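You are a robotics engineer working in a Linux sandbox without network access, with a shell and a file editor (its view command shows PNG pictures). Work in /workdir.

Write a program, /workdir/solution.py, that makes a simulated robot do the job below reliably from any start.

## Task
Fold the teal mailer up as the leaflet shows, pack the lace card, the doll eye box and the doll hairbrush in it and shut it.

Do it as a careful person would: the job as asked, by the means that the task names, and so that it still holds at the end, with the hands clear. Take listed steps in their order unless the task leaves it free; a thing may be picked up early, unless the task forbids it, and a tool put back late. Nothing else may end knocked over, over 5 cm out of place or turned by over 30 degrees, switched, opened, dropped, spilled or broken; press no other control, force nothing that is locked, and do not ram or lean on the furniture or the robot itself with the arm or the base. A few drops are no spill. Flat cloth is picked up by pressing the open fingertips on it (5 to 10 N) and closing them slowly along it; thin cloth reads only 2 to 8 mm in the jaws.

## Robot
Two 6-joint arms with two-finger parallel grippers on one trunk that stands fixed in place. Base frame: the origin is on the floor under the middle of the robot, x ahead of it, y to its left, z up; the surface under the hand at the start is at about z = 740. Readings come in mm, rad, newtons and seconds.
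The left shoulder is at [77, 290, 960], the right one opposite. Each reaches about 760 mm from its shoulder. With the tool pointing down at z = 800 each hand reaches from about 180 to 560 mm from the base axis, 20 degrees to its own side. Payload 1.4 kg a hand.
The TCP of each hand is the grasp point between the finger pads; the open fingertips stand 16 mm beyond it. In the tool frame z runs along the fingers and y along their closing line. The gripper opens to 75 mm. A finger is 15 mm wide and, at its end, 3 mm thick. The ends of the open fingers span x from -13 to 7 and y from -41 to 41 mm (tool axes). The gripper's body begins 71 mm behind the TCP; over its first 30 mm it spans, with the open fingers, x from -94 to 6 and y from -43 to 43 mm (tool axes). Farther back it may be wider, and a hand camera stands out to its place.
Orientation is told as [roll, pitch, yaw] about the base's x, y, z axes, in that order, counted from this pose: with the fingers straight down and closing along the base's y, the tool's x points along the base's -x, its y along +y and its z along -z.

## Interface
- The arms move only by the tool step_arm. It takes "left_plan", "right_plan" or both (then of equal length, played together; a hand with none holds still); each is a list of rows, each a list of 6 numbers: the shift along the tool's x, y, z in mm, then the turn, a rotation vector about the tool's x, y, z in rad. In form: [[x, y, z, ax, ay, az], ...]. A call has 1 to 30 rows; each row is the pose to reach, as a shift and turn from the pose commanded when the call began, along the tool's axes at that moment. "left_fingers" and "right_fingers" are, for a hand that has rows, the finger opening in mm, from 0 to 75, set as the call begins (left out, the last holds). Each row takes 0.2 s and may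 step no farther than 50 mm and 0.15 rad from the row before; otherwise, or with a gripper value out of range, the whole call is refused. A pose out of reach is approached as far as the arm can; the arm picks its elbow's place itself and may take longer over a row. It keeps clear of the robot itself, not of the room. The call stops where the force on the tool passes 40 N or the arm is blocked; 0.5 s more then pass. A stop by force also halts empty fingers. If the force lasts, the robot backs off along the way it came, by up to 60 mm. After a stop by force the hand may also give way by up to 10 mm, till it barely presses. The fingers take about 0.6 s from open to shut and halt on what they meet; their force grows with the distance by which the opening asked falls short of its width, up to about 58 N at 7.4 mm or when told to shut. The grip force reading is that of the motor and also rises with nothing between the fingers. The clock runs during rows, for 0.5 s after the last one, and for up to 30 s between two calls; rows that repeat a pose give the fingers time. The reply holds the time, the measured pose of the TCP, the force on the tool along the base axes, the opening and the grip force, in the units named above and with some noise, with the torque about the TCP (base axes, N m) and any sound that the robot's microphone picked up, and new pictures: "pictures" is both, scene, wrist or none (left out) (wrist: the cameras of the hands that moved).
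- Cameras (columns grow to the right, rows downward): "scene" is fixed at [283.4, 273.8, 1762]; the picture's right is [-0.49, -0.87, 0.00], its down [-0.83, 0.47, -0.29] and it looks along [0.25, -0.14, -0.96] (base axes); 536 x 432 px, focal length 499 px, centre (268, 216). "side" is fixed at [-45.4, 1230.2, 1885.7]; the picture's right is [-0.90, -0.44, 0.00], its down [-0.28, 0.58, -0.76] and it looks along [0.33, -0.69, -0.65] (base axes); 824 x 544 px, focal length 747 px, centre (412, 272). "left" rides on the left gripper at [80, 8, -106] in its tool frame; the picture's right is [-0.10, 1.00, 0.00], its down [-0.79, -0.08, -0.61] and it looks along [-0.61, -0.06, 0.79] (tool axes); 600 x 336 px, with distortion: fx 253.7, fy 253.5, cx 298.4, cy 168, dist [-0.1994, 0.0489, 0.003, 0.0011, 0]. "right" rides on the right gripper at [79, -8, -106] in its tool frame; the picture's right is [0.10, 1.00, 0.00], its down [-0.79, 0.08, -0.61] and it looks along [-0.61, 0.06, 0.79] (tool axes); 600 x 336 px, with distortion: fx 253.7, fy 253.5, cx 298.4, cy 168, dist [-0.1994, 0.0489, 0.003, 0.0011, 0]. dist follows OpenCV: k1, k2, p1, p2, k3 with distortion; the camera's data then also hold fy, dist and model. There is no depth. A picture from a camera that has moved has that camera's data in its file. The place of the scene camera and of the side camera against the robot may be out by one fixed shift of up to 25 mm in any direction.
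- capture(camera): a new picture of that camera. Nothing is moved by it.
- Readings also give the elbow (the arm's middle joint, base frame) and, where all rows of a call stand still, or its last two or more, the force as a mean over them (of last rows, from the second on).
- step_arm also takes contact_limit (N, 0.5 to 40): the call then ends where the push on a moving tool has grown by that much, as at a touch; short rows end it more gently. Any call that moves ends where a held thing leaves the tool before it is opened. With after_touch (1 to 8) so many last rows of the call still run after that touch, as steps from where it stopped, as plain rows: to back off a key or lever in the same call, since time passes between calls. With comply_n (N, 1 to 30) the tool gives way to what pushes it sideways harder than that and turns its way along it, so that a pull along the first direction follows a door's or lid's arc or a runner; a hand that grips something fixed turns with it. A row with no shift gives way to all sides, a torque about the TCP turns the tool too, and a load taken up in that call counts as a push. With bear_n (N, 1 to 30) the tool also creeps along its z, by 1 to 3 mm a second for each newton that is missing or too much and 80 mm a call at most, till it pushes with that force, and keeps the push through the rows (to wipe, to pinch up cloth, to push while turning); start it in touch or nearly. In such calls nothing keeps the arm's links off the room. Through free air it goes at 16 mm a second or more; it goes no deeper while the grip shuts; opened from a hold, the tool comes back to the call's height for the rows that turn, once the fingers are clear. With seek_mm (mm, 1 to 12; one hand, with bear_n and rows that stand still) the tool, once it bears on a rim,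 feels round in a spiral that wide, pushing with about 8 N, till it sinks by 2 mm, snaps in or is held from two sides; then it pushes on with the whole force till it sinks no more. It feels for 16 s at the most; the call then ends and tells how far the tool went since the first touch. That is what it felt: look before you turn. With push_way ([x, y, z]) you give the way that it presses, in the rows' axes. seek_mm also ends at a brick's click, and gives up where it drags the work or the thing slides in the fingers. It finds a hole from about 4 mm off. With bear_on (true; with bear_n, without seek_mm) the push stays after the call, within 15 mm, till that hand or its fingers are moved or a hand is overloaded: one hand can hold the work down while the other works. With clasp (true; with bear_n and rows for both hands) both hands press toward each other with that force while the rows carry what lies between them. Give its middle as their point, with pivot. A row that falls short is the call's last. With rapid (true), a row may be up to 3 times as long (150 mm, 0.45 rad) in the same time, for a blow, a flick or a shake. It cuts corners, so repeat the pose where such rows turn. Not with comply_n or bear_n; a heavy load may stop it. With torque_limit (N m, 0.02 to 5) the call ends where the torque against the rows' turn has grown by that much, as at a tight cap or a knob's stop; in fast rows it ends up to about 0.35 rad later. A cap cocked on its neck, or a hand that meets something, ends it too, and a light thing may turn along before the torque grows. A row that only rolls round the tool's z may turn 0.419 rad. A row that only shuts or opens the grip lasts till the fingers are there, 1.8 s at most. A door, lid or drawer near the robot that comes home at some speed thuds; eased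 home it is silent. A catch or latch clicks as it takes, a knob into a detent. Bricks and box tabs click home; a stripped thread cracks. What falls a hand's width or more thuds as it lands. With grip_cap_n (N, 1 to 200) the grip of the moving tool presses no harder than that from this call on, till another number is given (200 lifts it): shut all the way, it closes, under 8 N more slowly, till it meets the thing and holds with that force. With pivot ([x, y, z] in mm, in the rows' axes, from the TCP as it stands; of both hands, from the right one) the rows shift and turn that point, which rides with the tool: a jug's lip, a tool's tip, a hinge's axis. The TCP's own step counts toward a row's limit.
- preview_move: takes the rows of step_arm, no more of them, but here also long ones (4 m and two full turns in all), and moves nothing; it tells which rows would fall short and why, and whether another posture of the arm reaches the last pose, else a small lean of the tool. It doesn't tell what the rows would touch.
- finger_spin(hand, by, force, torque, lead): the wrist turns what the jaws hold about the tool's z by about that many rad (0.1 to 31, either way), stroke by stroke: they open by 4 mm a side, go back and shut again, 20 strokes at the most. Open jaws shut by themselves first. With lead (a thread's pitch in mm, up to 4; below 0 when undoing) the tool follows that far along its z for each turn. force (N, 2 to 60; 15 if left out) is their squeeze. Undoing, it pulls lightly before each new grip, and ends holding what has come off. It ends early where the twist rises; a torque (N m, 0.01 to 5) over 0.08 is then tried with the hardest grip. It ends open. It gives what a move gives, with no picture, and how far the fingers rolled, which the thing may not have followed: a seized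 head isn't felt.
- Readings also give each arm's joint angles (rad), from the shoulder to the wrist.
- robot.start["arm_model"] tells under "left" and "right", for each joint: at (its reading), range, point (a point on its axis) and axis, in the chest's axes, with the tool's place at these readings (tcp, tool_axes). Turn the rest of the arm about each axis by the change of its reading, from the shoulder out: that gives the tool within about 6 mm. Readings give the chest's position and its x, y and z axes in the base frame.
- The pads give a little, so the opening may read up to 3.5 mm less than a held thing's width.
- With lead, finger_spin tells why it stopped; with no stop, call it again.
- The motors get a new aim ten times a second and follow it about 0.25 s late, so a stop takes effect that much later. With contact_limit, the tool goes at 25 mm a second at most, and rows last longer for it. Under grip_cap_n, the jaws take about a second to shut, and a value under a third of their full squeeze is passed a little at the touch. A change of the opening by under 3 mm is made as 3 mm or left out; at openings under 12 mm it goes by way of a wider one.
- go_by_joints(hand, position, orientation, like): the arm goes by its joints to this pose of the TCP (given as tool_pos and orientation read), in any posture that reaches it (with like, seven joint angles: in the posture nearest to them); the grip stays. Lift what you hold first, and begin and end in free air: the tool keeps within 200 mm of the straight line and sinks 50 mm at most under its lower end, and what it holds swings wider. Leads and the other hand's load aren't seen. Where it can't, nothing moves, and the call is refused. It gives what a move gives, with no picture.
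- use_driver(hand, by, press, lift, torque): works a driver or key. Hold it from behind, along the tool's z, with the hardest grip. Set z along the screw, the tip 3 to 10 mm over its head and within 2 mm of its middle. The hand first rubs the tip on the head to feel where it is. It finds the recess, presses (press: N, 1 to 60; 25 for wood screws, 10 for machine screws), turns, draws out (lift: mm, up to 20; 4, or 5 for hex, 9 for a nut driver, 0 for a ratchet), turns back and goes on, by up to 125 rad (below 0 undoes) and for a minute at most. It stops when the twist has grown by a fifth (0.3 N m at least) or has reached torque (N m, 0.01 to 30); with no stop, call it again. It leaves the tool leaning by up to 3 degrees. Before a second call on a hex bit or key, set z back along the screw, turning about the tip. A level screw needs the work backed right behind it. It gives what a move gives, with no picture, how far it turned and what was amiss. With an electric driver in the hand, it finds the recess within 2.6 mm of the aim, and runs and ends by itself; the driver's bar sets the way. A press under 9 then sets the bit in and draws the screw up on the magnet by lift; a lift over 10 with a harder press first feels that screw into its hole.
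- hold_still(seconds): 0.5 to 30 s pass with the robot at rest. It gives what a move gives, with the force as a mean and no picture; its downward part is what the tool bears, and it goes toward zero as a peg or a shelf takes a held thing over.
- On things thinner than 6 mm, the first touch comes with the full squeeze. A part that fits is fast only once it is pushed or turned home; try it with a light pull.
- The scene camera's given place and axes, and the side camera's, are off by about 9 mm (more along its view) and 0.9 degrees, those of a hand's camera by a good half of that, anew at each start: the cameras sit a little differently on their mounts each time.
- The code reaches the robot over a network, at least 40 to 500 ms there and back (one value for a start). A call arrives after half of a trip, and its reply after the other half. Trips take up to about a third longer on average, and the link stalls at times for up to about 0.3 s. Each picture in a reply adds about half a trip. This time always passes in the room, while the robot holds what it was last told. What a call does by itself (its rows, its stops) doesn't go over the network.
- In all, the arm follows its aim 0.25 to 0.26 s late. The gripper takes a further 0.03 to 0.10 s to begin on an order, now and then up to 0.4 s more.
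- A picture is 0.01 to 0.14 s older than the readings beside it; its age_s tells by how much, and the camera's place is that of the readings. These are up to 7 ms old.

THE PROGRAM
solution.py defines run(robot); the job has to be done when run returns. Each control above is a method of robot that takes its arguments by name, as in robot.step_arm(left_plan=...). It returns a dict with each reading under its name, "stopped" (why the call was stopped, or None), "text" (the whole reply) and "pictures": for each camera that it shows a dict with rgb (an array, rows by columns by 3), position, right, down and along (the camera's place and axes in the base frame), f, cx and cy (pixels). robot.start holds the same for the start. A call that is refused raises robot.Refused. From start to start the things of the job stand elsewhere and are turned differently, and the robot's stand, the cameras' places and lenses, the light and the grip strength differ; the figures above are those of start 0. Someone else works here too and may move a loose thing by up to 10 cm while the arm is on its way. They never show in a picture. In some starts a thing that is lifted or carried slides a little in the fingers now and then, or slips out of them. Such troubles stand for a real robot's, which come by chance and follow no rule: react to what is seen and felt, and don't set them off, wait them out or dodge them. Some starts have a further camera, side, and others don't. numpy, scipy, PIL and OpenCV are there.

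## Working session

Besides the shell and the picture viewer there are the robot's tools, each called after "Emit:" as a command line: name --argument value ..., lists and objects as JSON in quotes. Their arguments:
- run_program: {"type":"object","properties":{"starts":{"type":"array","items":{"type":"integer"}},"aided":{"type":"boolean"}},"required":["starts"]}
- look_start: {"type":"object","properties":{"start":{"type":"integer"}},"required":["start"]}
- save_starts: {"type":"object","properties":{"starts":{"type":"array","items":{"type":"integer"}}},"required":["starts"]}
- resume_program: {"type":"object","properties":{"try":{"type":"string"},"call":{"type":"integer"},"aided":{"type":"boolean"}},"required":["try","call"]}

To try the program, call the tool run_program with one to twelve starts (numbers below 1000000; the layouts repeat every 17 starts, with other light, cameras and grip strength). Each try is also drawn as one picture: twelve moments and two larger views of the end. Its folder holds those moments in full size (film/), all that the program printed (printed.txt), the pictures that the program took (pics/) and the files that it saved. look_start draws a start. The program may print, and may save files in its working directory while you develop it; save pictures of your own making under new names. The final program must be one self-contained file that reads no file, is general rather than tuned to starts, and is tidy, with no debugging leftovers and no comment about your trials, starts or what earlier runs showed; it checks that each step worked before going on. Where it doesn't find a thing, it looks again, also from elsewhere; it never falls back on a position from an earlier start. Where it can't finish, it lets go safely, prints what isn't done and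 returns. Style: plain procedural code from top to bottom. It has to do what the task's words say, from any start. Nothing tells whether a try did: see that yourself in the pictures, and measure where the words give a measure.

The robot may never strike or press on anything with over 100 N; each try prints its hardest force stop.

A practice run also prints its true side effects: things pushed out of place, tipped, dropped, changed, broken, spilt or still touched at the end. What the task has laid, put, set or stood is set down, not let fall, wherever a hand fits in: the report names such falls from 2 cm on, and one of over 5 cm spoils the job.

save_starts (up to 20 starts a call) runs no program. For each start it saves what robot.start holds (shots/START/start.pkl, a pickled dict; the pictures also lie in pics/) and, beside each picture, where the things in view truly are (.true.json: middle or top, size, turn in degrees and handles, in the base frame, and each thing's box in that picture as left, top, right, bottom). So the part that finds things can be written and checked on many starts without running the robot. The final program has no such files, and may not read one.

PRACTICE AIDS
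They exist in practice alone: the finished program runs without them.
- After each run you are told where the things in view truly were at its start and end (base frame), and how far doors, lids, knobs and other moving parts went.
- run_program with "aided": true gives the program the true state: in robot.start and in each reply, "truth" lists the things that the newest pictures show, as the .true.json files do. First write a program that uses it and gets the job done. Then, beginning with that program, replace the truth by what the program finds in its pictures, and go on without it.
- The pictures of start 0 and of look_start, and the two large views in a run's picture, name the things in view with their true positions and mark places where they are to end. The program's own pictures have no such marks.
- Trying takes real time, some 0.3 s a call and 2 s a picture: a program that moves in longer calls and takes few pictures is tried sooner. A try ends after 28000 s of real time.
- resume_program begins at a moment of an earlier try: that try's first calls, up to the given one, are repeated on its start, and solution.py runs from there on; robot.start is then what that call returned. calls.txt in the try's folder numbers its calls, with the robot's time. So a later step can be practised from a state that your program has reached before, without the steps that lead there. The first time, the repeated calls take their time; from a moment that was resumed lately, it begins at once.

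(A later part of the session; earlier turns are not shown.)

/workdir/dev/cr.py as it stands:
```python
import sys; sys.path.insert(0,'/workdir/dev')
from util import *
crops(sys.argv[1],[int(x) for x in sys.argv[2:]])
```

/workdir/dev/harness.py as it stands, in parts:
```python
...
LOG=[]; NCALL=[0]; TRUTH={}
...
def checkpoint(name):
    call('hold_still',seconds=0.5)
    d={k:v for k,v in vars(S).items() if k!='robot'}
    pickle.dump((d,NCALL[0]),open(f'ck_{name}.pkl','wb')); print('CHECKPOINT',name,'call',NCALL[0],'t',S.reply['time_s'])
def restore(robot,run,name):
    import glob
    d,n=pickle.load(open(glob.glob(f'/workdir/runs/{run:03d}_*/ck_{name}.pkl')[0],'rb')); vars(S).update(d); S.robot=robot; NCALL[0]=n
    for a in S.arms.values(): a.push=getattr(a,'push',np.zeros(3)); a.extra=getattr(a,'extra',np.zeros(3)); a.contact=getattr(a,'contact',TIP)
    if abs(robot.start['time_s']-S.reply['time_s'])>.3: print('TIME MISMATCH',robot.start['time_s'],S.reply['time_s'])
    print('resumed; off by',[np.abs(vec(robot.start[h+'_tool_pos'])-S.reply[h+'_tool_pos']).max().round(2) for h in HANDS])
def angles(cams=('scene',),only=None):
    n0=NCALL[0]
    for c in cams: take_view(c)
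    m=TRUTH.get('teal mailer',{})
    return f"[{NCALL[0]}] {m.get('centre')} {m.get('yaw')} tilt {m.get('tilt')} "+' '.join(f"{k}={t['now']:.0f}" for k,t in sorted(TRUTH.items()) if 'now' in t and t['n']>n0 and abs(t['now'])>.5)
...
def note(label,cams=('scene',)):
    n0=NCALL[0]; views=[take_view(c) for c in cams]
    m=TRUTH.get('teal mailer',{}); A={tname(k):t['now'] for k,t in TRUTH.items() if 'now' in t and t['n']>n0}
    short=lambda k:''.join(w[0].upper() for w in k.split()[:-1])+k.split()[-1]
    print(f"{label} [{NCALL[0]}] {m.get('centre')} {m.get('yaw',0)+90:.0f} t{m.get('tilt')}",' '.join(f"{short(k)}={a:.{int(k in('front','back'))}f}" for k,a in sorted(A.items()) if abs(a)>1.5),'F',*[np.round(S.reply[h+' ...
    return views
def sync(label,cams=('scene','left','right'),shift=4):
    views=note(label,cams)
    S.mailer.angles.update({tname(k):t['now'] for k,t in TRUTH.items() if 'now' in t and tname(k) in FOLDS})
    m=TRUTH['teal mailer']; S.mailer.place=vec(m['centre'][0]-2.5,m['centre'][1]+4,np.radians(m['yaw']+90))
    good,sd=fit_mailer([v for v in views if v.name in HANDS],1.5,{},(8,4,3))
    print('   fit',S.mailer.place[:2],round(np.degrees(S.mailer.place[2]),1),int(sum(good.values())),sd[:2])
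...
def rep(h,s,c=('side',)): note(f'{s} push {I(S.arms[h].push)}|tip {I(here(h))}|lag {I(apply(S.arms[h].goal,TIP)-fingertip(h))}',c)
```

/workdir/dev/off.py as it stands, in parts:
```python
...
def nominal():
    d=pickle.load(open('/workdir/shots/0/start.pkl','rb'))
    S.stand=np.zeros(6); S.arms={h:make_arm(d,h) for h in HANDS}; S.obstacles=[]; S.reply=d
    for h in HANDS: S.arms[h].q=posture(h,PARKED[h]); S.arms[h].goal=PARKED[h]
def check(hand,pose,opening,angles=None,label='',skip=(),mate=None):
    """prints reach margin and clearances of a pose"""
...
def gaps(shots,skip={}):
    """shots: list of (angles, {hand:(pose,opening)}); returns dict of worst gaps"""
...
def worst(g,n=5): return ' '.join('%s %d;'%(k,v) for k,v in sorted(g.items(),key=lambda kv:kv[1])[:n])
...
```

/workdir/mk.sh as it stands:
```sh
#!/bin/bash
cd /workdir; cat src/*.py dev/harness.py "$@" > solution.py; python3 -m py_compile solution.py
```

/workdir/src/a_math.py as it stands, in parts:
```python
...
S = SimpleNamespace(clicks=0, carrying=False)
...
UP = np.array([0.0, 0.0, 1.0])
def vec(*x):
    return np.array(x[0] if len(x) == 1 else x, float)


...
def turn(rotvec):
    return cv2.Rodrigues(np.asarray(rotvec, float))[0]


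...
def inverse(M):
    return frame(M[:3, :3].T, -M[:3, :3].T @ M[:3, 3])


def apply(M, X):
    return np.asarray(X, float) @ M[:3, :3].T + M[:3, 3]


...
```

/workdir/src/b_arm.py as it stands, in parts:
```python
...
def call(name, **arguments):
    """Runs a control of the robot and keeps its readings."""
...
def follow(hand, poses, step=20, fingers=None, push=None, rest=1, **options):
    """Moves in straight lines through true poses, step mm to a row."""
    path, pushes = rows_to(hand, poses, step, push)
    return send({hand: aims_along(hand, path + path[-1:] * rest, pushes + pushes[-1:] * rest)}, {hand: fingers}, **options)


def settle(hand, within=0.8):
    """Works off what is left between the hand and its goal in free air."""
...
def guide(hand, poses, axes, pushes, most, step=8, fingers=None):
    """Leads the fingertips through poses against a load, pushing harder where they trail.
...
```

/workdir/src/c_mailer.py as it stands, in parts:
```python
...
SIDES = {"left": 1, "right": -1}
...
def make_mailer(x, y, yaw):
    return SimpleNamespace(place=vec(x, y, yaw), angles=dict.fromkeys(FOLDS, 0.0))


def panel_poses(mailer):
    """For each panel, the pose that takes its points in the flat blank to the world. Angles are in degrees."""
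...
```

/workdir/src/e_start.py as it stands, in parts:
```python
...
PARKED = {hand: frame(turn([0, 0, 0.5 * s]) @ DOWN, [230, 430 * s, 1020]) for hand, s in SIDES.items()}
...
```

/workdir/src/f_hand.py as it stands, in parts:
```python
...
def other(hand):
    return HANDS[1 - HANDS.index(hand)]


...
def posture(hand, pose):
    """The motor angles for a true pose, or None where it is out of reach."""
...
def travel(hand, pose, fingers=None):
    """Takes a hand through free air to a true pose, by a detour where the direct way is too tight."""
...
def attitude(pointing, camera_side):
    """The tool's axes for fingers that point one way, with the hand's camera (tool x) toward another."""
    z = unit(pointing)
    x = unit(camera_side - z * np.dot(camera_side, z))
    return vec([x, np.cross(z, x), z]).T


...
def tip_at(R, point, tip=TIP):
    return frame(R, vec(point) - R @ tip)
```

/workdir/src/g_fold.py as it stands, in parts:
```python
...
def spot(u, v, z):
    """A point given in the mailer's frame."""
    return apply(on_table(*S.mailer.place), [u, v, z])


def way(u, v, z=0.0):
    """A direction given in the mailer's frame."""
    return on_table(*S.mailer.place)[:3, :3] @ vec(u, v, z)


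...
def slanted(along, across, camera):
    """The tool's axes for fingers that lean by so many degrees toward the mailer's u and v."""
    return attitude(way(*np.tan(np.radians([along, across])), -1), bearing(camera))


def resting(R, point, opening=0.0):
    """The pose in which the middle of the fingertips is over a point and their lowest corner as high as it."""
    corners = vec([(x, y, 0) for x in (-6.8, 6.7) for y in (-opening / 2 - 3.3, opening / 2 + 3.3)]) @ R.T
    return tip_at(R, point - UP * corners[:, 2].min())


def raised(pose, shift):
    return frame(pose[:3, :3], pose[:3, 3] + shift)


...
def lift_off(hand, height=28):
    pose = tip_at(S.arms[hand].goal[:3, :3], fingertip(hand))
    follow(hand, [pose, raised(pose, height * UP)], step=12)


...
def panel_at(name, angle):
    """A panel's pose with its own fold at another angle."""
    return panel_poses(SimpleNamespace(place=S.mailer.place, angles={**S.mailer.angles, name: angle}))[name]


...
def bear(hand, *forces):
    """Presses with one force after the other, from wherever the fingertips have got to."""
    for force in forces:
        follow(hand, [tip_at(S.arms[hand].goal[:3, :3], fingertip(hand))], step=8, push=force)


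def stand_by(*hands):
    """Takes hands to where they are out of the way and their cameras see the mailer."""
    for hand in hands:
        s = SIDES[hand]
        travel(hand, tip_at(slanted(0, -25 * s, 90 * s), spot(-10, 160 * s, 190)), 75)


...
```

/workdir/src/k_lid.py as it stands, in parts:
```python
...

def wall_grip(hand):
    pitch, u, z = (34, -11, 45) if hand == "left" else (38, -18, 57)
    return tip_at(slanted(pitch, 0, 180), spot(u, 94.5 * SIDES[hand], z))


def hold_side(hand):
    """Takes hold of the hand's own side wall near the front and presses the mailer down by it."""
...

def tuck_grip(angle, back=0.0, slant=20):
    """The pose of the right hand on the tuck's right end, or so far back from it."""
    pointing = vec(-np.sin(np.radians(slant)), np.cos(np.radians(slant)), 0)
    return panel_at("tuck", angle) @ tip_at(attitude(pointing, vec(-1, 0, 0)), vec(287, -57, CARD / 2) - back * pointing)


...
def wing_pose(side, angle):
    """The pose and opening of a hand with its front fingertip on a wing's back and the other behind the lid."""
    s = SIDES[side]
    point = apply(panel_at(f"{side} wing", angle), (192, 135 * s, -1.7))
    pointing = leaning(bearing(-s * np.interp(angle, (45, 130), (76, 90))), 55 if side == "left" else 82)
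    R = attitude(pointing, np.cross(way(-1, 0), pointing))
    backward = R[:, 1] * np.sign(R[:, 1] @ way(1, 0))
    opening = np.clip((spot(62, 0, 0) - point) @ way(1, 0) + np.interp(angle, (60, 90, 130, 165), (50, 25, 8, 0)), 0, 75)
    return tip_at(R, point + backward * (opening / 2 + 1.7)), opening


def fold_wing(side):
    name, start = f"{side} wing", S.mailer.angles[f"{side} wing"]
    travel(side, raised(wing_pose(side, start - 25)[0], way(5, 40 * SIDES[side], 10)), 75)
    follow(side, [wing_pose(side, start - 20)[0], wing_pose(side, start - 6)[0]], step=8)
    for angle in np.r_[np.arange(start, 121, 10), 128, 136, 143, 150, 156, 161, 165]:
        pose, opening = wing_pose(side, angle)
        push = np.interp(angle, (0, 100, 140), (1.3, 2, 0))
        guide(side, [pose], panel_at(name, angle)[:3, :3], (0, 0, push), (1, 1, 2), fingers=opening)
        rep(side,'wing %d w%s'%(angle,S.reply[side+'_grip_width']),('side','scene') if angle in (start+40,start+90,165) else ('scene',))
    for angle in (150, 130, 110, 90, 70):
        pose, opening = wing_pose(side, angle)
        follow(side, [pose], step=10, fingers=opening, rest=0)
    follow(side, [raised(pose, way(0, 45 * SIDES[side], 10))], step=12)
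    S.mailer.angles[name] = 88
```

Emit:
resume_program --try "048_start5" --call 546 --aided true

```text
start 5: the program ran to its end; ended at 939 s after 104 calls; force stops 0; side effects: none; picture: runs/050_start5/film.png
truly, at the start (base frame, mm): teal mailer middle [386.0, 19.0, 741.0], turned -92.0 degrees; lace card middle [515.0, -240.0, 748.0], turned 31.0 degrees; teal mailer inside top [390.0, 19.0, 743.0], turned -92.0 degrees; doll eye box middle [673.0, -175.0, 748.0], turned -64.0 degrees; doll hairbrush middle [595.0, -211.0, 748.0], turned -94.0 degrees; teal mailer front wall middle [288.0, 23.0, 741.0], turned to 0.0 degrees (shut 90.0, open 0.0); teal mailer left front ear middle [293.0, 145.0, 741.0], turned to -0.0 degrees (shut 90.0, open 0.0); teal mailer right front ear middle [285.0, -100.0, 741.0], turned to -0.0 degrees (shut 90.0, open 0.0); teal mailer left outer wall middle [391.0, 154.0, 741.0], turned to 0.0 degrees (shut 90.0, open 0.0); teal mailer right outer wall middle [381.0, -116.0, 741.0], turned to -0.0 degrees (shut 90.0, open 0.0); teal mailer left wall top middle [392.0, 194.0, 741.0], turned to 0.0 degrees (shut 90.0, open 0.0); pinned hair strip middle [335.0, -358.0, 756.0], turned 180.0 degrees; teal mailer back wall middle [484.0, 15.0, 741.0], turned to -0.0 degrees (shut 90.0, open 0.0); pinned hair strip middle [335.0, -646.0, 756.0], turned 0.0 degrees; teal mailer right wall top middle [379.0, -156.0, 741.0], turned to 0.0 degrees (shut 90.0, open 0.0); teal mailer left inner wall middle [393.0, 233.0, 741.0], turned to 0.0 degrees (shut 90.0, open 0.0)
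truly, at the end (base frame, mm): teal mailer middle [383.0, 93.0, 741.0], turned -89.0 degrees; lace card middle [515.0, -240.0, 748.0], turned 31.0 degrees; teal mailer inside top [387.0, 93.0, 743.0], turned -89.0 degrees; doll eye box middle [673.0, -175.0, 748.0], turned -64.0 degrees; doll hairbrush middle [595.0, -211.0, 748.0], turned -94.0 degrees; teal mailer left lid wing middle [430.0, 207.0, 874.0], turned to 21.7 degrees (shut 90.0, open 0.0); teal mailer right lid wing middle [418.0, 7.0, 874.0], turned to 90.9 degrees (shut 90.0, open 0.0); teal mailer left wall top middle [380.0, 188.0, 815.0], turned to 77.4 degrees (shut 90.0, open 0.0); teal mailer right wall top middle [385.0, -2.0, 814.0], turned to 92.4 degrees (shut 90.0, open 0.0); teal mailer tuck flap middle [420.0, 94.0, 959.0], turned to 39.7 degrees (shut 90.0, open 0.0); teal mailer left outer wall middle [380.0, 191.0, 778.0], turned to 89.7 degrees (shut 90.0, open 0.0); teal mailer left inner wall middle [381.0, 184.0, 780.0], turned to 101.9 degrees (shut 90.0, open 0.0); teal mailer left front ear middle [347.0, 187.0, 777.0], turned to 89.6 degrees (shut 90.0, open 0.0); teal mailer right outer wall middle [385.0, -6.0, 778.0], turned to 89.6 degrees (shut 90.0, open 0.0); teal mailer right inner wall middle [385.0, 2.0, 778.0], turned to 87.0 degrees (shut 90.0, open 0.0); teal mailer right front ear middle [352.0, -3.0, 777.0], turned to 89.6 degrees (shut 90.0, open 0.0)
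truly, parts that move: teal mailer front wall turns from 90 (shut) to 0 (open) degrees: 0 at the start, 0 to 89.8 on the way, 89.8 at the end; teal mailer left front ear turns from 90 (shut) to 0 (open) degrees: -0 at the start, -0 to 90 on the way, 89.6 at the end; teal mailer right front ear turns from 90 (shut) to 0 (open) degrees: -0 at the start, -0 to 89.6 on the way, 89.6 at the end; teal mailer left outer wall turns from 90 (shut) to 0 (open) degrees: 0 at the start, 0 to 90.3 on the way, 89.7 at the end; teal mailer right outer wall turns from 90 (shut) to 0 (open) degrees: -0 at the start, -0 to 89.6 on the way, 89.6 at the end; teal mailer left wall top turns from 90 (shut) to 0 (open) degrees: 0 at the start, 0 to 79.2 on the way, 77.4 at the end; teal mailer back wall turns from 90 (shut) to 0 (open) degrees: -0 at the start, -0 to 90.6 on the way, 90.6 at the end; teal mailer right wall top turns from 90 (shut) to 0 (open) degrees: 0 at the start, 0 to 93 on the way, 92.4 at the end
2 push 1 2 -1|tip 49 -95 130|lag 4 1 3 [614] [386.0, 95.0, 741.0] 4 t0 front=89.8 LBear=90 LFear=90 Linner=102 Louter=90 Ltop=79 RBear=90 Rinner=87 Router=90 Rtop=93 Rwing=84 F [-2  0 10] [-4 -2  0]
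wing 100 w67.0 push 1 2 -1|tip 50 -86 130|lag 0 1 3 [616] [386.0, 95.0, 741.0] 4 t0 front=89.8 LBear=90 LFear=90 Linner=102 Louter=90 Ltop=79 RBear=90 Rinner=87 Router=90 Rtop=93 Rwing=91 F [-2  0 10] [-4 -4  3]
wing 110 w61.1 push 1 1 -0|tip 51 -78 130|lag -2 2 3 [618] [386.0, 95.0, 741.0] 4 t0 LBear=90 LFear=90 Linner=102 Louter=90 Ltop=79 lid=-2 RBear=90 Rinner=87 Router=90 Rtop=93 Rwing=98 F [-2  0 11] [-4 -2  2]
wing 120 w54.2 push 1 1 -0|tip 52 -70 130|lag -3 4 2 [620] [386.0, 95.0, 742.0] 4 t0 LBear=90 LFear=90 Linner=102 Louter=90 Ltop=79 lid=-2 RBear=90 Rinner=87 Router=90 Rtop=93 Rwing=106 F [-4  1 11] [-4 -3  2]
wing 128 w47.2 push 1 1 0|tip 54 -64 130|lag -5 4 2 [622] [386.0, 95.0, 742.0] 4 t0 LBear=90 LFear=90 Linner=102 Louter=90 Ltop=79 RBear=90 Rinner=87 Router=90 Rtop=93 Rwing=114 F [-3  0 11] [-4 -4  0]
wing 136 w41.1 push 1 1 0|tip 54 -58 132|lag -4 3 0 [624] [386.0, 95.0, 742.0] 4 t0 front=89.8 LBear=90 LFear=90 Linner=102 Louter=90 Ltop=79 RBear=90 Rinner=87 Rtop=93 Rwing=123 F [-2  1 10] [-2 -4  2]
wing 143 w35.2 push 0 1 0|tip 54 -53 132|lag -3 2 -0 [626] [386.0, 95.0, 742.0] 4 t0 front=89.8 LBear=90 LFear=90 Linner=102 Louter=90 Ltop=79 Lwing=22 RBear=90 Rtop=93 Rwing=133 F [-2  2 11] [-3 -5  2]
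wing 150 w28.6 push 0 1 0|tip 57 -50 133|lag -4 3 -1 [628] [386.0, 95.0, 742.0] 3 t0 front=89.8 LBear=90 LFear=90 Linner=102 Louter=90 Ltop=79 Lwing=22 RBear=90 Rtop=93 Rwing=142 F [-4  2 10] [-3 -4  1]
wing 156 w22.9 push 1 1 0|tip 59 -47 132|lag -5 3 -0 [630] [386.0, 95.0, 742.0] 3 t0 front=89.8 LBear=90 LFear=90 Linner=102 Louter=90 Ltop=79 Lwing=22 RBear=90 Rtop=92 Rwing=151 F [-3  1 11] [-4 -3  3]
wing 161 w17.0 push 1 1 0|tip 61 -47 132|lag -5 4 -0 [632] [386.0, 95.0, 742.0] 3 t0 front=89.8 LBear=90 LFear=90 Linner=102 Louter=90 Ltop=79 Lwing=22 RBear=90 Rtop=92 Rwing=159 F [-3  2 10] [-2 -3  1]
wing 165 w14.2 push 0 1 0|tip 62 -45 133|lag -6 3 -0 [635] [386.0, 95.0, 742.0] 3 t0 front=89.8 LBear=90 LFear=90 Linner=102 Louter=90 Ltop=79 Lwing=22 RBear=90 Rtop=92 Rwing=164 F [-2  1 10] [-5 -4  2]
rwing [649] [383.0, 93.0, 741.0] 1 t0 LFear=90 Linner=102 Louter=90 Ltop=77 Lwing=22 RFear=90 Rinner=87 Router=90 Rtop=92 Rwing=91 tuck=40 F [-4 -2 -2] [ 0 -1 -1]
   fit [379.4  96.6] 1.5 229 [0.6 0.5]
CHECKPOINT rwing call 650 t 938.6
real 95 cpu 2
```

```bash
cd /workdir && sed -E 's/ (front|back|[LR][BF]ear|[LR]inner|[LR]outer|[LR]top)=[0-9.]+//g' runs/050_start5/printed.txt | head -22
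cat > dev/e17.py <<'E'
def main(robot):
    restore(robot,50,'rwing')
    print(hold_side('right'),S.reply['right_grip_width']); rep('right','holder',('side','scene'))
    fold_wing('left'); stand_by('left'); sync('lwing',('left','scene','side')); checkpoint('lwing')
E
./mk.sh dev/e17.py
```

```text
resumed; off by [np.float64(0.1), np.float64(0.1)]
True 9.0
holder push -0 -0 -6|tip -12 95 45|lag 1 -0 -0 [556] [379.0, 89.0, 741.0] 1 t0 Lwing=22 F [-3  1 11] [ 0  0 -1]
gripped w2.1 push 0 0 0|tip 68 -58 225|lag 2 1 1 [564] [379.0, 89.0, 742.0] 1 t0 Lwing=22 F [-2 -1 11] [-2 -1  0]
tuck 28 w2.1 push 2 1 -0|tip 51 -58 223|lag 3 1 1 [570] [380.0, 89.0, 741.0] 1 t0 Lwing=22 tuck=23 F [-1  1 11] [ 2 -1  2]
tuck 56 w2.1 push 2 1 -0|tip 42 -58 213|lag -1 1 -0 [576] [380.0, 89.0, 741.0] 1 t0 Lwing=22 tuck=54 F [-2  1 11] [0 0 4]
tuck 84 w2.1 push 2 1 -1|tip 35 -59 199|lag -0 2 -2 [582] [380.0, 89.0, 741.0] 1 t0 Lwing=22 tuck=81 F [-3  1 10] [-2 -2  5]
tuck [589] [380.0, 89.0, 741.0] 1 t0 Lwing=22 F [-1  0 11] [-3 -2 -2]
   fit [376.6  94.4] 0.9 143 [0.8 0.7]
CHECKPOINT tuck call 590 t 882.9
wing 0 w45.6 push -1 -0 0|tip 93 -149 135|lag -3 8 -2 [594] [385.0, 94.0, 742.0] 3 t0 Lwing=22 Rwing=5 F [-3  1 11] [ 5 -4 -1]
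wing 10 w54.6 push -1 1 -0|tip 90 -149 135|lag -4 8 -2 [596] [386.0, 94.0, 742.0] 4 t0 Lwing=22 Rwing=11 F [-4  1 10] [ 2 -5  0]
wing 20 w62.2 push -1 1 -1|tip 86 -149 134|lag -5 8 -1 [598] [386.0, 95.0, 742.0] 4 t0 Lwing=22 Rwing=17 F [-3  2 10] [ 4 -6  0]
wing 30 w70.2 push -1 2 -1|tip 77 -144 134|lag 1 5 -0 [600] [386.0, 95.0, 742.0] 4 t0 Lwing=22 Rwing=30 F [-3  1 11] [ 2 -5 -2]
wing 40 w75.0 push -1 2 -1|tip 65 -136 132|lag 7 1 2 [603] [386.0, 95.0, 741.0] 4 t0 Lwing=22 Rwing=45 F [-4  0 11] [ 2 -2  0]
wing 50 w75.0 push -0 2 -1|tip 59 -128 131|lag 8 -1 2 [605] [386.0, 95.0, 741.0] 4 t0 Lwing=22 Rwing=54 F [-3  0 10] [ 2 -2  0]
wing 60 w75.0 push 0 2 -1|tip 55 -122 131|lag 6 0 2 [607] [386.0, 95.0, 741.0] 4 t0 Lwing=22 Rwing=60 F [-2  1 11] [-3 -3  3]
wing 70 w75.0 push 0 2 -1|tip 52 -113 132|lag 6 0 2 [609] [386.0, 95.0, 741.0] 4 t0 Lwing=22 Rwing=69 F [-4  2 10] [-4 -4  4]
wing 80 w75.0 push 1 2 -1|tip 49 -105 129|lag 6 1 5 [611] [386.0, 95.0, 741.0] 4 t0 Rwing=76 F [-3  1 11] [-5 -4  1]
wing 90 w72.2 push 1 2 -1|tip 49 -95 130|lag 4 1 3 [614] [386.0, 95.0, 741.0] 4 t0 Rwing=84 F [-2  0 10] [-4 -2  0]
wing 100 w67.0 push 1 2 -1|tip 50 -86 130|lag 0 1 3 [616] [386.0, 95.0, 741.0] 4 t0 Rwing=91 F [-2  0 10] [-4 -4  3]
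wing 110 w61.1 push 1 1 -0|tip 51 -78 130|lag -2 2 3 [618] [386.0, 95.0, 741.0] 4 t0 lid=-2 Rwing=98 F [-2  0 11] [-4 -2  2]
```

Emit:
resume_program --try "050_start5" --call 650 --aided true

```text
start 5: the program crashed; ended at 939 s after 0 calls; force stops 0; side effects: none; picture: runs/051_start5/film.png
truly, at the start (base frame, mm): teal mailer middle [386.0, 19.0, 741.0], turned -92.0 degrees; lace card middle [515.0, -240.0, 748.0], turned 31.0 degrees; teal mailer inside top [390.0, 19.0, 743.0], turned -92.0 degrees; doll eye box middle [673.0, -175.0, 748.0], turned -64.0 degrees; doll hairbrush middle [595.0, -211.0, 748.0], turned -94.0 degrees; teal mailer front wall middle [288.0, 23.0, 741.0], turned to 0.0 degrees (shut 90.0, open 0.0); teal mailer left front ear middle [293.0, 145.0, 741.0], turned to -0.0 degrees (shut 90.0, open 0.0); teal mailer right front ear middle [285.0, -100.0, 741.0], turned to -0.0 degrees (shut 90.0, open 0.0); teal mailer left outer wall middle [391.0, 154.0, 741.0], turned to 0.0 degrees (shut 90.0, open 0.0); teal mailer right outer wall middle [381.0, -116.0, 741.0], turned to -0.0 degrees (shut 90.0, open 0.0); teal mailer left wall top middle [392.0, 194.0, 741.0], turned to 0.0 degrees (shut 90.0, open 0.0); pinned hair strip middle [335.0, -358.0, 756.0], turned 180.0 degrees; teal mailer back wall middle [484.0, 15.0, 741.0], turned to -0.0 degrees (shut 90.0, open 0.0); pinned hair strip middle [335.0, -646.0, 756.0], turned 0.0 degrees; teal mailer right wall top middle [379.0, -156.0, 741.0], turned to 0.0 degrees (shut 90.0, open 0.0); teal mailer left inner wall middle [393.0, 233.0, 741.0], turned to 0.0 degrees (shut 90.0, open 0.0)
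truly, at the end (base frame, mm): teal mailer middle [383.0, 93.0, 741.0], turned -89.0 degrees; lace card middle [515.0, -240.0, 748.0], turned 31.0 degrees; teal mailer inside top [387.0, 93.0, 743.0], turned -89.0 degrees; doll eye box middle [673.0, -175.0, 748.0], turned -64.0 degrees; doll hairbrush middle [595.0, -211.0, 748.0], turned -94.0 degrees; teal mailer left lid wing middle [430.0, 207.0, 874.0], turned to 21.7 degrees (shut 90.0, open 0.0); teal mailer right lid wing middle [418.0, 7.0, 874.0], turned to 90.9 degrees (shut 90.0, open 0.0); teal mailer left wall top middle [380.0, 188.0, 815.0], turned to 77.4 degrees (shut 90.0, open 0.0); teal mailer right wall top middle [385.0, -2.0, 814.0], turned to 92.4 degrees (shut 90.0, open 0.0); teal mailer tuck flap middle [420.0, 94.0, 959.0], turned to 39.7 degrees (shut 90.0, open 0.0); teal mailer left outer wall middle [380.0, 191.0, 778.0], turned to 89.7 degrees (shut 90.0, open 0.0); teal mailer left inner wall middle [381.0, 184.0, 780.0], turned to 101.9 degrees (shut 90.0, open 0.0); teal mailer left front ear middle [347.0, 187.0, 777.0], turned to 89.6 degrees (shut 90.0, open 0.0); teal mailer right outer wall middle [385.0, -6.0, 778.0], turned to 89.6 degrees (shut 90.0, open 0.0); teal mailer right inner wall middle [385.0, 2.0, 778.0], turned to 87.0 degrees (shut 90.0, open 0.0); teal mailer right front ear middle [352.0, -3.0, 777.0], turned to 89.6 degrees (shut 90.0, open 0.0)
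truly, parts that move: teal mailer front wall turns from 90 (shut) to 0 (open) degrees: 0 at the start, 0 to 89.8 on the way, 89.8 at the end; teal mailer left front ear turns from 90 (shut) to 0 (open) degrees: -0 at the start, -0 to 90 on the way, 89.6 at the end; teal mailer right front ear turns from 90 (shut) to 0 (open) degrees: -0 at the start, -0 to 89.6 on the way, 89.6 at the end; teal mailer left outer wall turns from 90 (shut) to 0 (open) degrees: 0 at the start, 0 to 90.3 on the way, 89.7 at the end; teal mailer right outer wall turns from 90 (shut) to 0 (open) degrees: -0 at the start, -0 to 89.6 on the way, 89.6 at the end; teal mailer left wall top turns from 90 (shut) to 0 (open) degrees: 0 at the start, 0 to 79.2 on the way, 77.4 at the end; teal mailer back wall turns from 90 (shut) to 0 (open) degrees: -0 at the start, -0 to 90.6 on the way, 90.6 at the end; teal mailer right wall top turns from 90 (shut) to 0 (open) degrees: 0 at the start, 0 to 93 on the way, 92.4 at the end
resumed; off by [np.float64(0.1), np.float64(0.2)]
real 7 cpu 7
Traceback (most recent call last):
  File "solution.py", line 1339, in run
    try: main(robot)
         ~~~~^^^^^^^
  File "solution.py", line 1359, in main
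    print(hold_side('right'),S.reply['right_grip_width']); rep('right','holder',('side','scene'))
          ~~~~~~~~~^^^^^^^^^
  File "solution.py", line 1240, in hold_side
    travel(hand, raised(pose, (100 - apply(pose, TIP)[2] + TABLE) * UP), 34)
    ~~~~~~^^^^^^^^^^^^^^^^^^^^^^^^^^^^^^^^^^^^^^^^^^^^^^^^^^^^^^^^^^^^^^^^^^
  File "solution.py", line 862, in travel
    raise Trouble(f"the {hand} hand finds no free way to {pose[:3, 3].round()}")
<run_path>.Trouble: the right hand finds no free way to [354.   1. 852.]
```

```bash
cd /workdir && python3 - <<'E'
s=open('src/k_lid.py').read()
a=s.index('def wall_grip'); b=s.index('def tuck_grip')
s=s[:a]+'''def wall_grip(hand, clear=False):
    """The pose of a hand astride the front of its own side wall, or clear above it."""
    pitch, u, low, high = (34, -11, 45, 100) if hand == "left" else (38, -20, 55, 175)
    return tip_at(slanted(pitch, 0, 180), spot(u, 94.5 * SIDES[hand], high if clear else low))


def hold_side(hand):
    """Takes hold of the hand's own side wall and presses the mailer down by it."""
    travel(hand, wall_grip(hand, clear=True), 40)
    follow(hand, [wall_grip(hand)], step=10)
    settle(hand)
    follow(hand, [wall_grip(hand)], fingers=0, rest=6, grip_cap_n=30)
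    follow(hand, [wall_grip(hand)], push=-6 * UP)
    return 5 < S.reply[hand + "_grip_width"] < 13


def leave_side(hand):
    follow(hand, [wall_grip(hand)])
    follow(hand, [wall_grip(hand)], fingers=40, rest=2, grip_cap_n=200)
    follow(hand, [wall_grip(hand, clear=True)], step=10)


'''+s[b:]
s=s.replace('(60, 90, 130, 165), (50, 25, 8, 0)','(0, 60, 90, 130, 165), (110, 50, 25, 8, 0)')
s=s.replace('''        rep(side,'wing %d w%s'%(angle,S.reply[side+'_grip_width']),('side','scene') if angle in (start+40,start+90,165) else ('scene',))
''','''        if angle in (start,start+40,start+90,165): rep(side,'wing %d w%s'%(angle,S.reply[side+'_grip_width']),('side','scene'))
''')
open('src/k_lid.py','w').write(s)
h=open('dev/harness.py').read()
h=h.replace("if abs(a)>1.5)","if abs(a)>1.5 and not (QUIET and k.split()[-1] in QUIET))").replace("LOG=[];","QUIET=[]; LOG=[];")
open('dev/harness.py','w').write(h)
E
sed -i "s/restore(robot,50,'rwing')/restore(robot,50,'rwing'); QUIET.extend('front back ear inner outer top'.split())/" dev/e17.py; ./mk.sh dev/e17.py
```

```text
(no output)
```

Emit:
resume_program --try "050_start5" --call 650 --aided true

```text
start 5: the program ran to its end; ended at 1003 s after 50 calls; force stops 0; side effects: mailer right side is still touched; mailer right inner is still touched; picture: runs/052_start5/film.png
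truly, at the start (base frame, mm): teal mailer middle [386.0, 19.0, 741.0], turned -92.0 degrees; lace card middle [515.0, -240.0, 748.0], turned 31.0 degrees; teal mailer inside top [390.0, 19.0, 743.0], turned -92.0 degrees; doll eye box middle [673.0, -175.0, 748.0], turned -64.0 degrees; doll hairbrush middle [595.0, -211.0, 748.0], turned -94.0 degrees; teal mailer front wall middle [288.0, 23.0, 741.0], turned to 0.0 degrees (shut 90.0, open 0.0); teal mailer left front ear middle [293.0, 145.0, 741.0], turned to -0.0 degrees (shut 90.0, open 0.0); teal mailer right front ear middle [285.0, -100.0, 741.0], turned to -0.0 degrees (shut 90.0, open 0.0); teal mailer left outer wall middle [391.0, 154.0, 741.0], turned to 0.0 degrees (shut 90.0, open 0.0); teal mailer right outer wall middle [381.0, -116.0, 741.0], turned to -0.0 degrees (shut 90.0, open 0.0); teal mailer left wall top middle [392.0, 194.0, 741.0], turned to 0.0 degrees (shut 90.0, open 0.0); pinned hair strip middle [335.0, -358.0, 756.0], turned 180.0 degrees; teal mailer back wall middle [484.0, 15.0, 741.0], turned to -0.0 degrees (shut 90.0, open 0.0); pinned hair strip middle [335.0, -646.0, 756.0], turned 0.0 degrees; teal mailer right wall top middle [379.0, -156.0, 741.0], turned to 0.0 degrees (shut 90.0, open 0.0); teal mailer left inner wall middle [393.0, 233.0, 741.0], turned to 0.0 degrees (shut 90.0, open 0.0)
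truly, at the end (base frame, mm): teal mailer middle [384.0, 92.0, 741.0], turned -89.0 degrees; lace card middle [515.0, -240.0, 748.0], turned 31.0 degrees; teal mailer inside top [388.0, 92.0, 743.0], turned -89.0 degrees; doll eye box middle [673.0, -175.0, 748.0], turned -64.0 degrees; doll hairbrush middle [595.0, -211.0, 748.0], turned -94.0 degrees; teal mailer right wall top middle [386.0, -3.0, 814.0], turned to 92.2 degrees (shut 90.0, open 0.0); teal mailer right front ear middle [352.0, -4.0, 777.0], turned to 89.6 degrees (shut 90.0, open 0.0); teal mailer right inner wall middle [386.0, 0.0, 778.0], turned to 88.2 degrees (shut 90.0, open 0.0); teal mailer right outer wall middle [386.0, -6.0, 778.0], turned to 89.9 degrees (shut 90.0, open 0.0); teal mailer right lid wing middle [420.0, 5.0, 875.0], turned to 88.0 degrees (shut 90.0, open 0.0); teal mailer front wall middle [323.0, 91.0, 778.0], turned to 89.9 degrees (shut 90.0, open 0.0); teal mailer left lid wing middle [417.0, 179.0, 875.0], turned to 91.0 degrees (shut 90.0, open 0.0); teal mailer back wall middle [446.0, 93.0, 778.0], turned to 90.0 degrees (shut 90.0, open 0.0); teal mailer lid middle [446.0, 93.0, 874.0], turned to -0.5 degrees (shut 90.0, open 0.0); teal mailer left wall top middle [382.0, 187.0, 815.0], turned to 77.0 degrees (shut 90.0, open 0.0); teal mailer tuck flap middle [426.0, 93.0, 960.0], turned to 39.5 degrees (shut 90.0, open 0.0)
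truly, parts that move: teal mailer front wall turns from 90 (shut) to 0 (open) degrees: 0 at the start, 0 to 89.9 on the way, 89.9 at the end; teal mailer left front ear turns from 90 (shut) to 0 (open) degrees: -0 at the start, -0 to 89.6 on the way, 89.6 at the end; teal mailer right front ear turns from 90 (shut) to 0 (open) degrees: -0 at the start, -0 to 90 on the way, 89.6 at the end; teal mailer left outer wall turns from 90 (shut) to 0 (open) degrees: 0 at the start, 0 to 89.8 on the way, 89.8 at the end; teal mailer right outer wall turns from 90 (shut) to 0 (open) degrees: -0 at the start, -0 to 90.3 on the way, 89.9 at the end; teal mailer left wall top turns from 90 (shut) to 0 (open) degrees: 0 at the start, 0 to 77.4 on the way, 77 at the end; teal mailer back wall turns from 90 (shut) to 0 (open) degrees: -0 at the start, -0 to 90.6 on the way, 90 at the end; teal mailer right wall top turns from 90 (shut) to 0 (open) degrees: 0 at the start, 0 to 92.4 on the way, 92.2 at the end
resumed; off by [np.float64(0.1), np.float64(0.2)]
True 9.1
holder push -0 -0 -6|tip -20 -95 55|lag 0 0 -0 [660] [383.0, 92.0, 741.0] 1 t0 Lwing=22 Rwing=88 F [-3 -2 -1] [ 0  0 11]
wing 21 w74.7 push -1 -1 -0|tip 79 139 133|lag 5 0 3 [666] [383.0, 92.0, 741.0] 1 t0 Lwing=28 Rwing=88 F [1 2 0] [1 0 9]
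wing 61 w74.6 push 0 -1 0|tip 59 119 134|lag -1 -1 1 [672] [383.0, 92.0, 742.0] 1 t0 Lwing=59 Rwing=88 F [2 3 1] [-1 -1 10]
wing 111 w63.8 push 1 -1 1|tip 48 75 132|lag -0 -2 0 [679] [383.0, 92.0, 742.0] 1 t1 Lwing=110 Rwing=88 F [-4  1  1] [ 0  0 10]
wing 165 w16.2 push 1 -1 0|tip 57 43 131|lag -2 -1 1 [688] [384.0, 92.0, 742.0] 1 t0 Lwing=164 Rwing=88 tuck=40 F [3 2 0] [ 0  0 11]
lwing [699] [384.0, 92.0, 741.0] 1 t0 Lwing=91 Rwing=88 tuck=40 F [2 1 0] [ 0 -1 10]
   fit [380.8  93.9] 1.4 117 [0.8 0.7]
CHECKPOINT lwing call 700 t 1003.4
real 43 cpu 1
```

```bash
cd /workdir; python3 dev/cr.py 52 687 688 697 699
```

```text
(no output)
```

View /workdir/tmp/a.png

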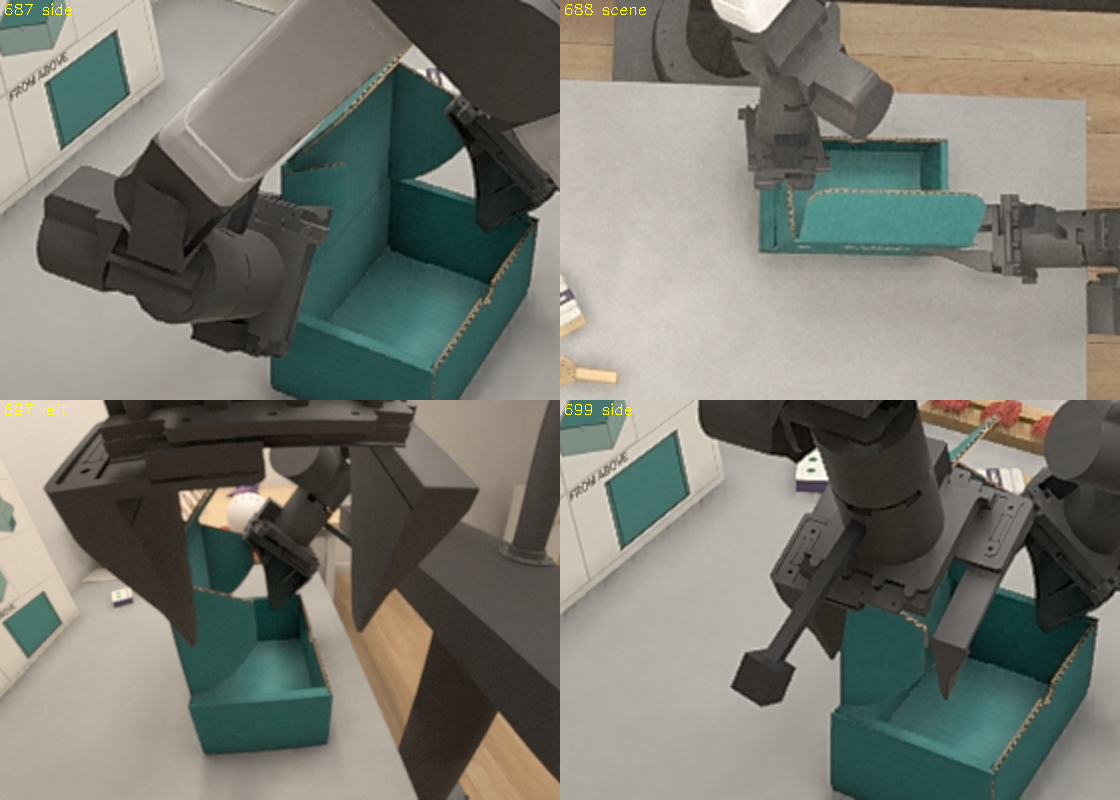

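```bash
cd /workdir && cat > tmp/d24.py <<'E'
exec(open('/workdir/dev/off.py').read())
nominal(); S.mailer=make_mailer(385,96,0)
A=S.mailer.angles; A.update(front=90,back=90)
for s in SIDES: A.update({f'{s} {k}':90 for k in('front ear','back ear','outer','top','inner','wing')})
own=lambda h:[f'{h} {k}' for k in('front ear','back ear','outer','top','inner')]
def cp(side,lid,tuck,margin,lean,cam,v=50,d=29,tilt=0):
    s=SIDES[side]; P=panel_poses(SimpleNamespace(place=S.mailer.place,angles={**A,'lid':lid,'tuck':tuck})); L=P['lid']
    point=apply(inverse(L)@P['tuck'],(253+d,v*s,0))
    pointing=vec(-np.cos(np.radians(lean)),-s*np.sin(np.radians(lean)),0)
    R=attitude(pointing,vec(0,-s*cam,0)); o=point[2]+margin
    return L@tip_at(R,point+vec(6.7*np.sin(np.radians(lean)),0,-o/2)),o
for side,cam,leans in (('left',-1,(35,50,60)),('left',1,(20,)),('right',-1,(35,50))):
  h=other(side); S.arms[h].q=posture(h,PARKED[h])
  for lean in leans:
    for l,t,m in ((0,40,20),(0,135,0),(35,135,0),(55,135,0),(70,135,0)):
        p,o=cp(side,l,t,m,lean,cam); check(side,p,o,{'lid':l,'tuck':t},label=f'{side} cam {cam} lean {lean} l {l} t {t} o {o:.0f}',skip=['tuck','lid'])
E
python3 tmp/d24.py
```

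```text
left cam -1 lean 35 l 0 t 40 o 39 q [ 12  25  75  70  56 -75] lim 18 table 238 plat 258 mate 489 left wing 43 right wing 143 
left cam -1 lean 35 l 0 t 135 o 23 q [ 13  23  88  59  56 -75] lim 29 table 196 plat 261 mate 488 left wing 14 left top 121 
left cam -1 lean 35 l 35 t 135 o 23 q [ 21 -12 145   1  68 -71] lim 29 table 159 plat 141 mate 436 left wing 14 left top 85 
left cam -1 lean 35 l 55 t 135 o 23 q [ 29  -6 171 -48  80 -74] lim 3 table 122 plat 64 mate 431 left wing 14 front 48 
left cam -1 lean 35 l 70 t 135 o 23 UNREACHABLE [334.5 155.8 844.5] [ 7.7 -5.7 -2.8]
left cam -1 lean 50 l 0 t 40 o 39 q [  6  24  82  65  40 -80] lim 22 table 214 plat 260 mate 503 left wing 37 back 139 
left cam -1 lean 50 l 0 t 135 o 23 q [  6  23  94  55  40 -80] lim 33 table 171 plat 257 mate 502 left wing 7 back 97 
left cam -1 lean 50 l 35 t 135 o 23 q [ 10  -8 148  -4  46 -78] lim 27 table 144 plat 141 mate 464 left wing 7 left top 80 
left cam -1 lean 50 l 55 t 135 o 23 q [ 14   1 172 -56  52 -80] lim 2 table 112 plat 58 mate 458 left wing 7 left top 45 
left cam -1 lean 50 l 70 t 135 o 23 UNREACHABLE [336.1 158.7 843.9] [ 6.  -7.7 -2.2]
left cam -1 lean 60 l 0 t 40 o 39 q [  3  25  85  64  30 -85] lim 24 table 187 plat 259 mate 512 left wing 32 back 113 
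left cam -1 lean 60 l 0 t 135 o 23 q [  3  24  96  53  30 -85] lim 27 table 144 plat 252 mate 511 left wing 4 back 89 
left cam -1 lean 60 l 35 t 135 o 23 q [  4  -3 147  -6  32 -84] lim 27 table 122 plat 141 mate 482 left wing 4 left top 76 
left cam -1 lean 60 l 55 t 135 o 23 q [  5   9 169 -59  34 -85] lim 5 table 97 plat 54 mate 477 left wing 4 left top 42 
left cam -1 lean 60 l 70 t 135 o 23 UNREACHABLE [337.6 160.2 843.3] [ 4.7 -8.7 -1.7]
left cam 1 lean 20 l 0 t 40 o 39 q [ 7 26 79 72 70 98] lim 16 table 236 plat 258 mate 493 left wing 38 right wing 146 
left cam 1 lean 20 l 0 t 135 o 23 q [ 8 24 91 61 70 98] lim 19 table 193 plat 255 mate 486 left wing 6 left top 117 
left cam 1 lean 20 l 35 t 135 o 23 q [ 12  -8 146   3  77 100] lim 17 table 156 plat 145 mate 404 left wing 6 left top 81 
left cam 1 lean 20 l 55 t 135 o 23 q [ 17  -2 171 -47  84 100] lim 4 table 120 plat 66 mate 387 left wing 6 left top 45 
left cam 1 lean 20 l 70 t 135 o 23 UNREACHABLE [333.5 150.8 844.8] [ 8.8 -3.4 -3.2]
right cam -1 lean 35 l 0 t 40 o 39 q [ 35  43  47  66  62 -49] lim 22 table 232 plat 219 mate 354 right wing 43 left wing 143 ymin -122
right cam -1 lean 35 l 0 t 135 o 23 q [ 36  39  65  52  62 -48] lim 35 table 196 plat 229 mate 358 right wing 14 right top 121 ymin -122
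right cam -1 lean 35 l 35 t 135 o 23 q [ 52  13 120  -4  91 -50] lim 54 table 159 plat 141 mate 273 right wing 14 right top 85 ymin -122
right cam -1 lean 35 l 55 t 135 o 23 q [ 61  19 139 -40 108 -58] lim 36 table 122 plat 64 mate 264 right wing 14 front 48 ymin -122
right cam -1 lean 35 l 70 t 135 o 23 q [ 66  37 144 -74 118 -69] lim 14 table 84 plat -6 mate 268 right wing 14 front 16 ymin -125
right cam -1 lean 50 l 0 t 40 o 39 q [ 31  32  72  42  49 -47] lim 45 table 214 plat 244 mate 380 right wing 37 back 139 ymin -131
right cam -1 lean 50 l 0 t 135 o 23 q [ 32  31  84  31  49 -46] lim 47 table 171 plat 246 mate 380 right wing 7 back 97 ymin -131
right cam -1 lean 50 l 35 t 135 o 23 q [ 45  11 131 -21  74 -53] lim 44 table 144 plat 141 mate 301 right wing 7 right top 80 ymin -147
right cam -1 lean 50 l 55 t 135 o 23 q [ 54  20 147 -57  88 -62] lim 27 table 112 plat 58 mate 294 right wing 7 right top 45 ymin -159
right cam -1 lean 50 l 70 t 135 o 23 UNREACHABLE [336.1  33.3 843.9] [ 6.   7.7 -2.2]
```

```bash
cd /workdir && cat >> src/k_lid.py <<'E'


def corner_pose(lid, tuck, tilt, margin=0.0):
    """The right hand's pose and opening with one fingertip on the tuck and the other on the lid, or so far behind it."""
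    poses = panel_poses(SimpleNamespace(place=S.mailer.place, angles={**S.mailer.angles, "lid": lid, "tuck": tuck}))
    point = apply(inverse(poses["lid"]) @ poses["tuck"], (282, -48, 0))
    T = turn([0, np.radians(tilt), 0])
    opening = point[2] / T[2, 2] + margin
    R = T @ attitude(vec(-0.74, 0.67, 0), vec(0, -1, 0))
    return poses["lid"] @ tip_at(R, point + T @ vec(4.5, 0, -opening / 2)), opening


def lid_press(lid, above=0.0):
    point = apply(panel_at("lid", lid), (236, 28, 0))
    return resting(slanted(8, -24, 90), point + above * UP)


def shut_lid():
    """Pinches the tuck under the lid and swings both down till the tuck is inside; the other hand then presses the lid home."""
    start = S.mailer.angles["tuck"]
    first, opening = corner_pose(0, start, 0, 22)
    travel("right", raised(first, way(0, -10, 55)), opening)
    follow("right", [raised(first, 6 * UP)], step=10)
    settle("right")
    for tuck in np.linspace(start, 135, 11):
        pose, opening = corner_pose(0, tuck, np.interp(tuck, (40, 135), (0, 22)), np.interp(tuck, (40, 80, 115), (22, 7, 0)))
        guide("right", [pose], np.eye(3), np.interp(tuck, (40, 80), (1.5, 4)) * -UP, (2, 2, 2.5), fingers=opening)
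        rep('right','tuck %d w%s'%(tuck,S.reply['right_grip_width']),('side','scene'))
    S.mailer.angles["tuck"], S.arms["right"].extra = 135, np.zeros(3)
    for lid in range(7, 71, 7):
        pose, opening = corner_pose(lid, 135, np.interp(lid, (35, 70), (22, 32)))
        guide("right", [pose], np.eye(3), np.interp(lid, (0, 30, 60), (3.5, 2.5, 1.5)) * -UP, (1.5, 1.5, 1.5), fingers=opening)
        rep('right','lid %d w%s'%(lid,S.reply['right_grip_width']),('side','scene'))
    S.mailer.angles["lid"] = 70
    travel("left", lid_press(70, 30), 0)
    follow("left", [lid_press(70, 6), lid_press(70)], step=5, push=[0 * UP, -1.5 * UP])
    rep('left','presser',('side','scene'))
    follow("right", [raised(pose, way(-4, 0, 10))], step=5, fingers=opening + 24, rest=2)
    rep('right','opened',('side','scene'))
    follow("right", [raised(pose, way(-10, 0, 14) - 60 * pose[:3, 2])], step=10)
    S.mailer.angles["tuck"] = 95
    for lid in (73, 77, 81, 85, 88, 90):
        guide("left", [lid_press(lid)], np.eye(3), -2.5 * UP, (1, 1, 6))
        rep('left','press %d'%lid,('side','scene'))
    bear("left", -10 * UP); rep('left','borne',('side','scene'))
    S.mailer.angles.update(lid=90, tuck=90)
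    lift_off("left", 50)
E
cat > tmp/d25.py <<'E'
exec(open('/workdir/dev/off.py').read())
nominal(); S.mailer=make_mailer(385,96,0)
A=S.mailer.angles; A.update(front=90,back=90)
for s in SIDES: A.update({f'{s} {k}':90 for k in('front ear','back ear','outer','top','inner','wing')})
p,o=corner_pose(0,40,0,22); check('right',raised(p,way(0,-10,55)),o,{'tuck':40},label='pre')
for l,t,ti,m in ((0,40,0,22),(0,90,11,5),(0,135,22,0),(35,135,22,0),(70,135,32,0)):
    p,o=corner_pose(l,t,ti,m); check('right',p,o,{'lid':l,'tuck':t},label=f'l {l} t {t} o {o:.0f} {p[:3,2]}',skip=['tuck','lid'])
    print(worst(gaps([({}, {'right':(p,o,-3*UP)})]),4))
print(worst(gaps([({}, {'right':(p,o,-2*UP),'left':(lid_press(70),0,-2*UP)})],{'right':['lid','tuck'],'left':['lid']}),8))
check('left',lid_press(70),0); check('left',lid_press(90),0,{'lid':90,'tuck':90})
print(worst(gaps([({}, {'left':(lid_press(90),0,-10*UP)})],{'left':['lid']}),8))
E
python3 tmp/d25.py
```

```text
pre q [ 32  40  42  70  55 -49] lim 18 table 235 plat 227 mate 364 tuck 54 right wing 90 ymin -136
l 0 t 40 o 41 [-0.   0.7 -0.7] q [ 34  38  60  55  56 -48] lim 33 table 234 plat 232 mate 353 right wing 40 left wing 146 ymin -126
right:tuck -1; right:lid 28; right lim 33; right:right wing 35;
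l 0 t 90 o 36 [-0.1  0.7 -0.7] q [ 32  45  53  63  50 -47] lim 25 table 206 plat 217 mate 359 right wing 18 right top 132 ymin -126
right:tuck 0; right:lid 5; right:right wing 18; right lim 25;
l 0 t 135 o 25 [-0.3  0.7 -0.7] q [ 30  61  29  80  44 -48] lim 7 table 181 plat 181 mate 374 right wing 14 right top 107 ymin -126
right:lid 0; right:tuck 0; right lim 7; right lim aim 12;
l 35 t 135 o 25 [ 0.2  0.7 -0.7] q [ 42  19 107  14  67 -45] lim 65 table 162 plat 181 mate 309 right wing 14 right top 88 ymin -126
right:lid 0; right:tuck 0; right:right wing 14; right lim 65;
l 70 t 135 o 27 [ 0.5  0.7 -0.6] q [ 53  18 136 -30  88 -51] lim 39 table 101 plat 88 mate 283 right wing 14 front 27 ymin -128
right:lid 0; right:tuck 0; right:right wing 14; right:front 22;
left:tuck 9; right:right wing 14; mate 18; right:front 22; right:tuck 22; right:lid 23; right:right top 30; right:right inner 31;
 q [ 28   7 123  30  73 -61] lim 52 table 135 plat 149 mate 18 lid 20 tuck 21 
 q [ 29  10 129  21  73 -60] lim 46 table 100 plat 135 mate 13 lid 25 tuck 27 
left:tuck 12; left:front 17; left:left wing 45; left lim 46; left:left inner 49; left lim aim 49; left:left top 50; left:lid 51;
```

```bash
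cd /workdir && sed -i 's/np.interp(tuck, (40, 135), (0, 22))/np.interp(tuck, (40, 135), (0, 14))/; s/np.interp(lid, (35, 70), (22, 32))/np.interp(lid, (0, 20, 70), (14, 22, 28))/; s/(236, 28, 0)/(236, 34, 0)/' src/k_lid.py
cat > dev/e18.py <<'E'
def main(robot):
    restore(robot,52,'lwing'); QUIET.extend('front back ear inner outer top'.split())
    leave_side('right'); stand_by('right'); sync('left'); checkpoint('wings')
    shut_lid(); stand_by('left','right'); QUIET.clear(); sync('shut'); call('hold_still',seconds=5); note('later',('scene','side')); checkpoint('shut')
E
./mk.sh dev/e18.py
```

```text
(no output)
```

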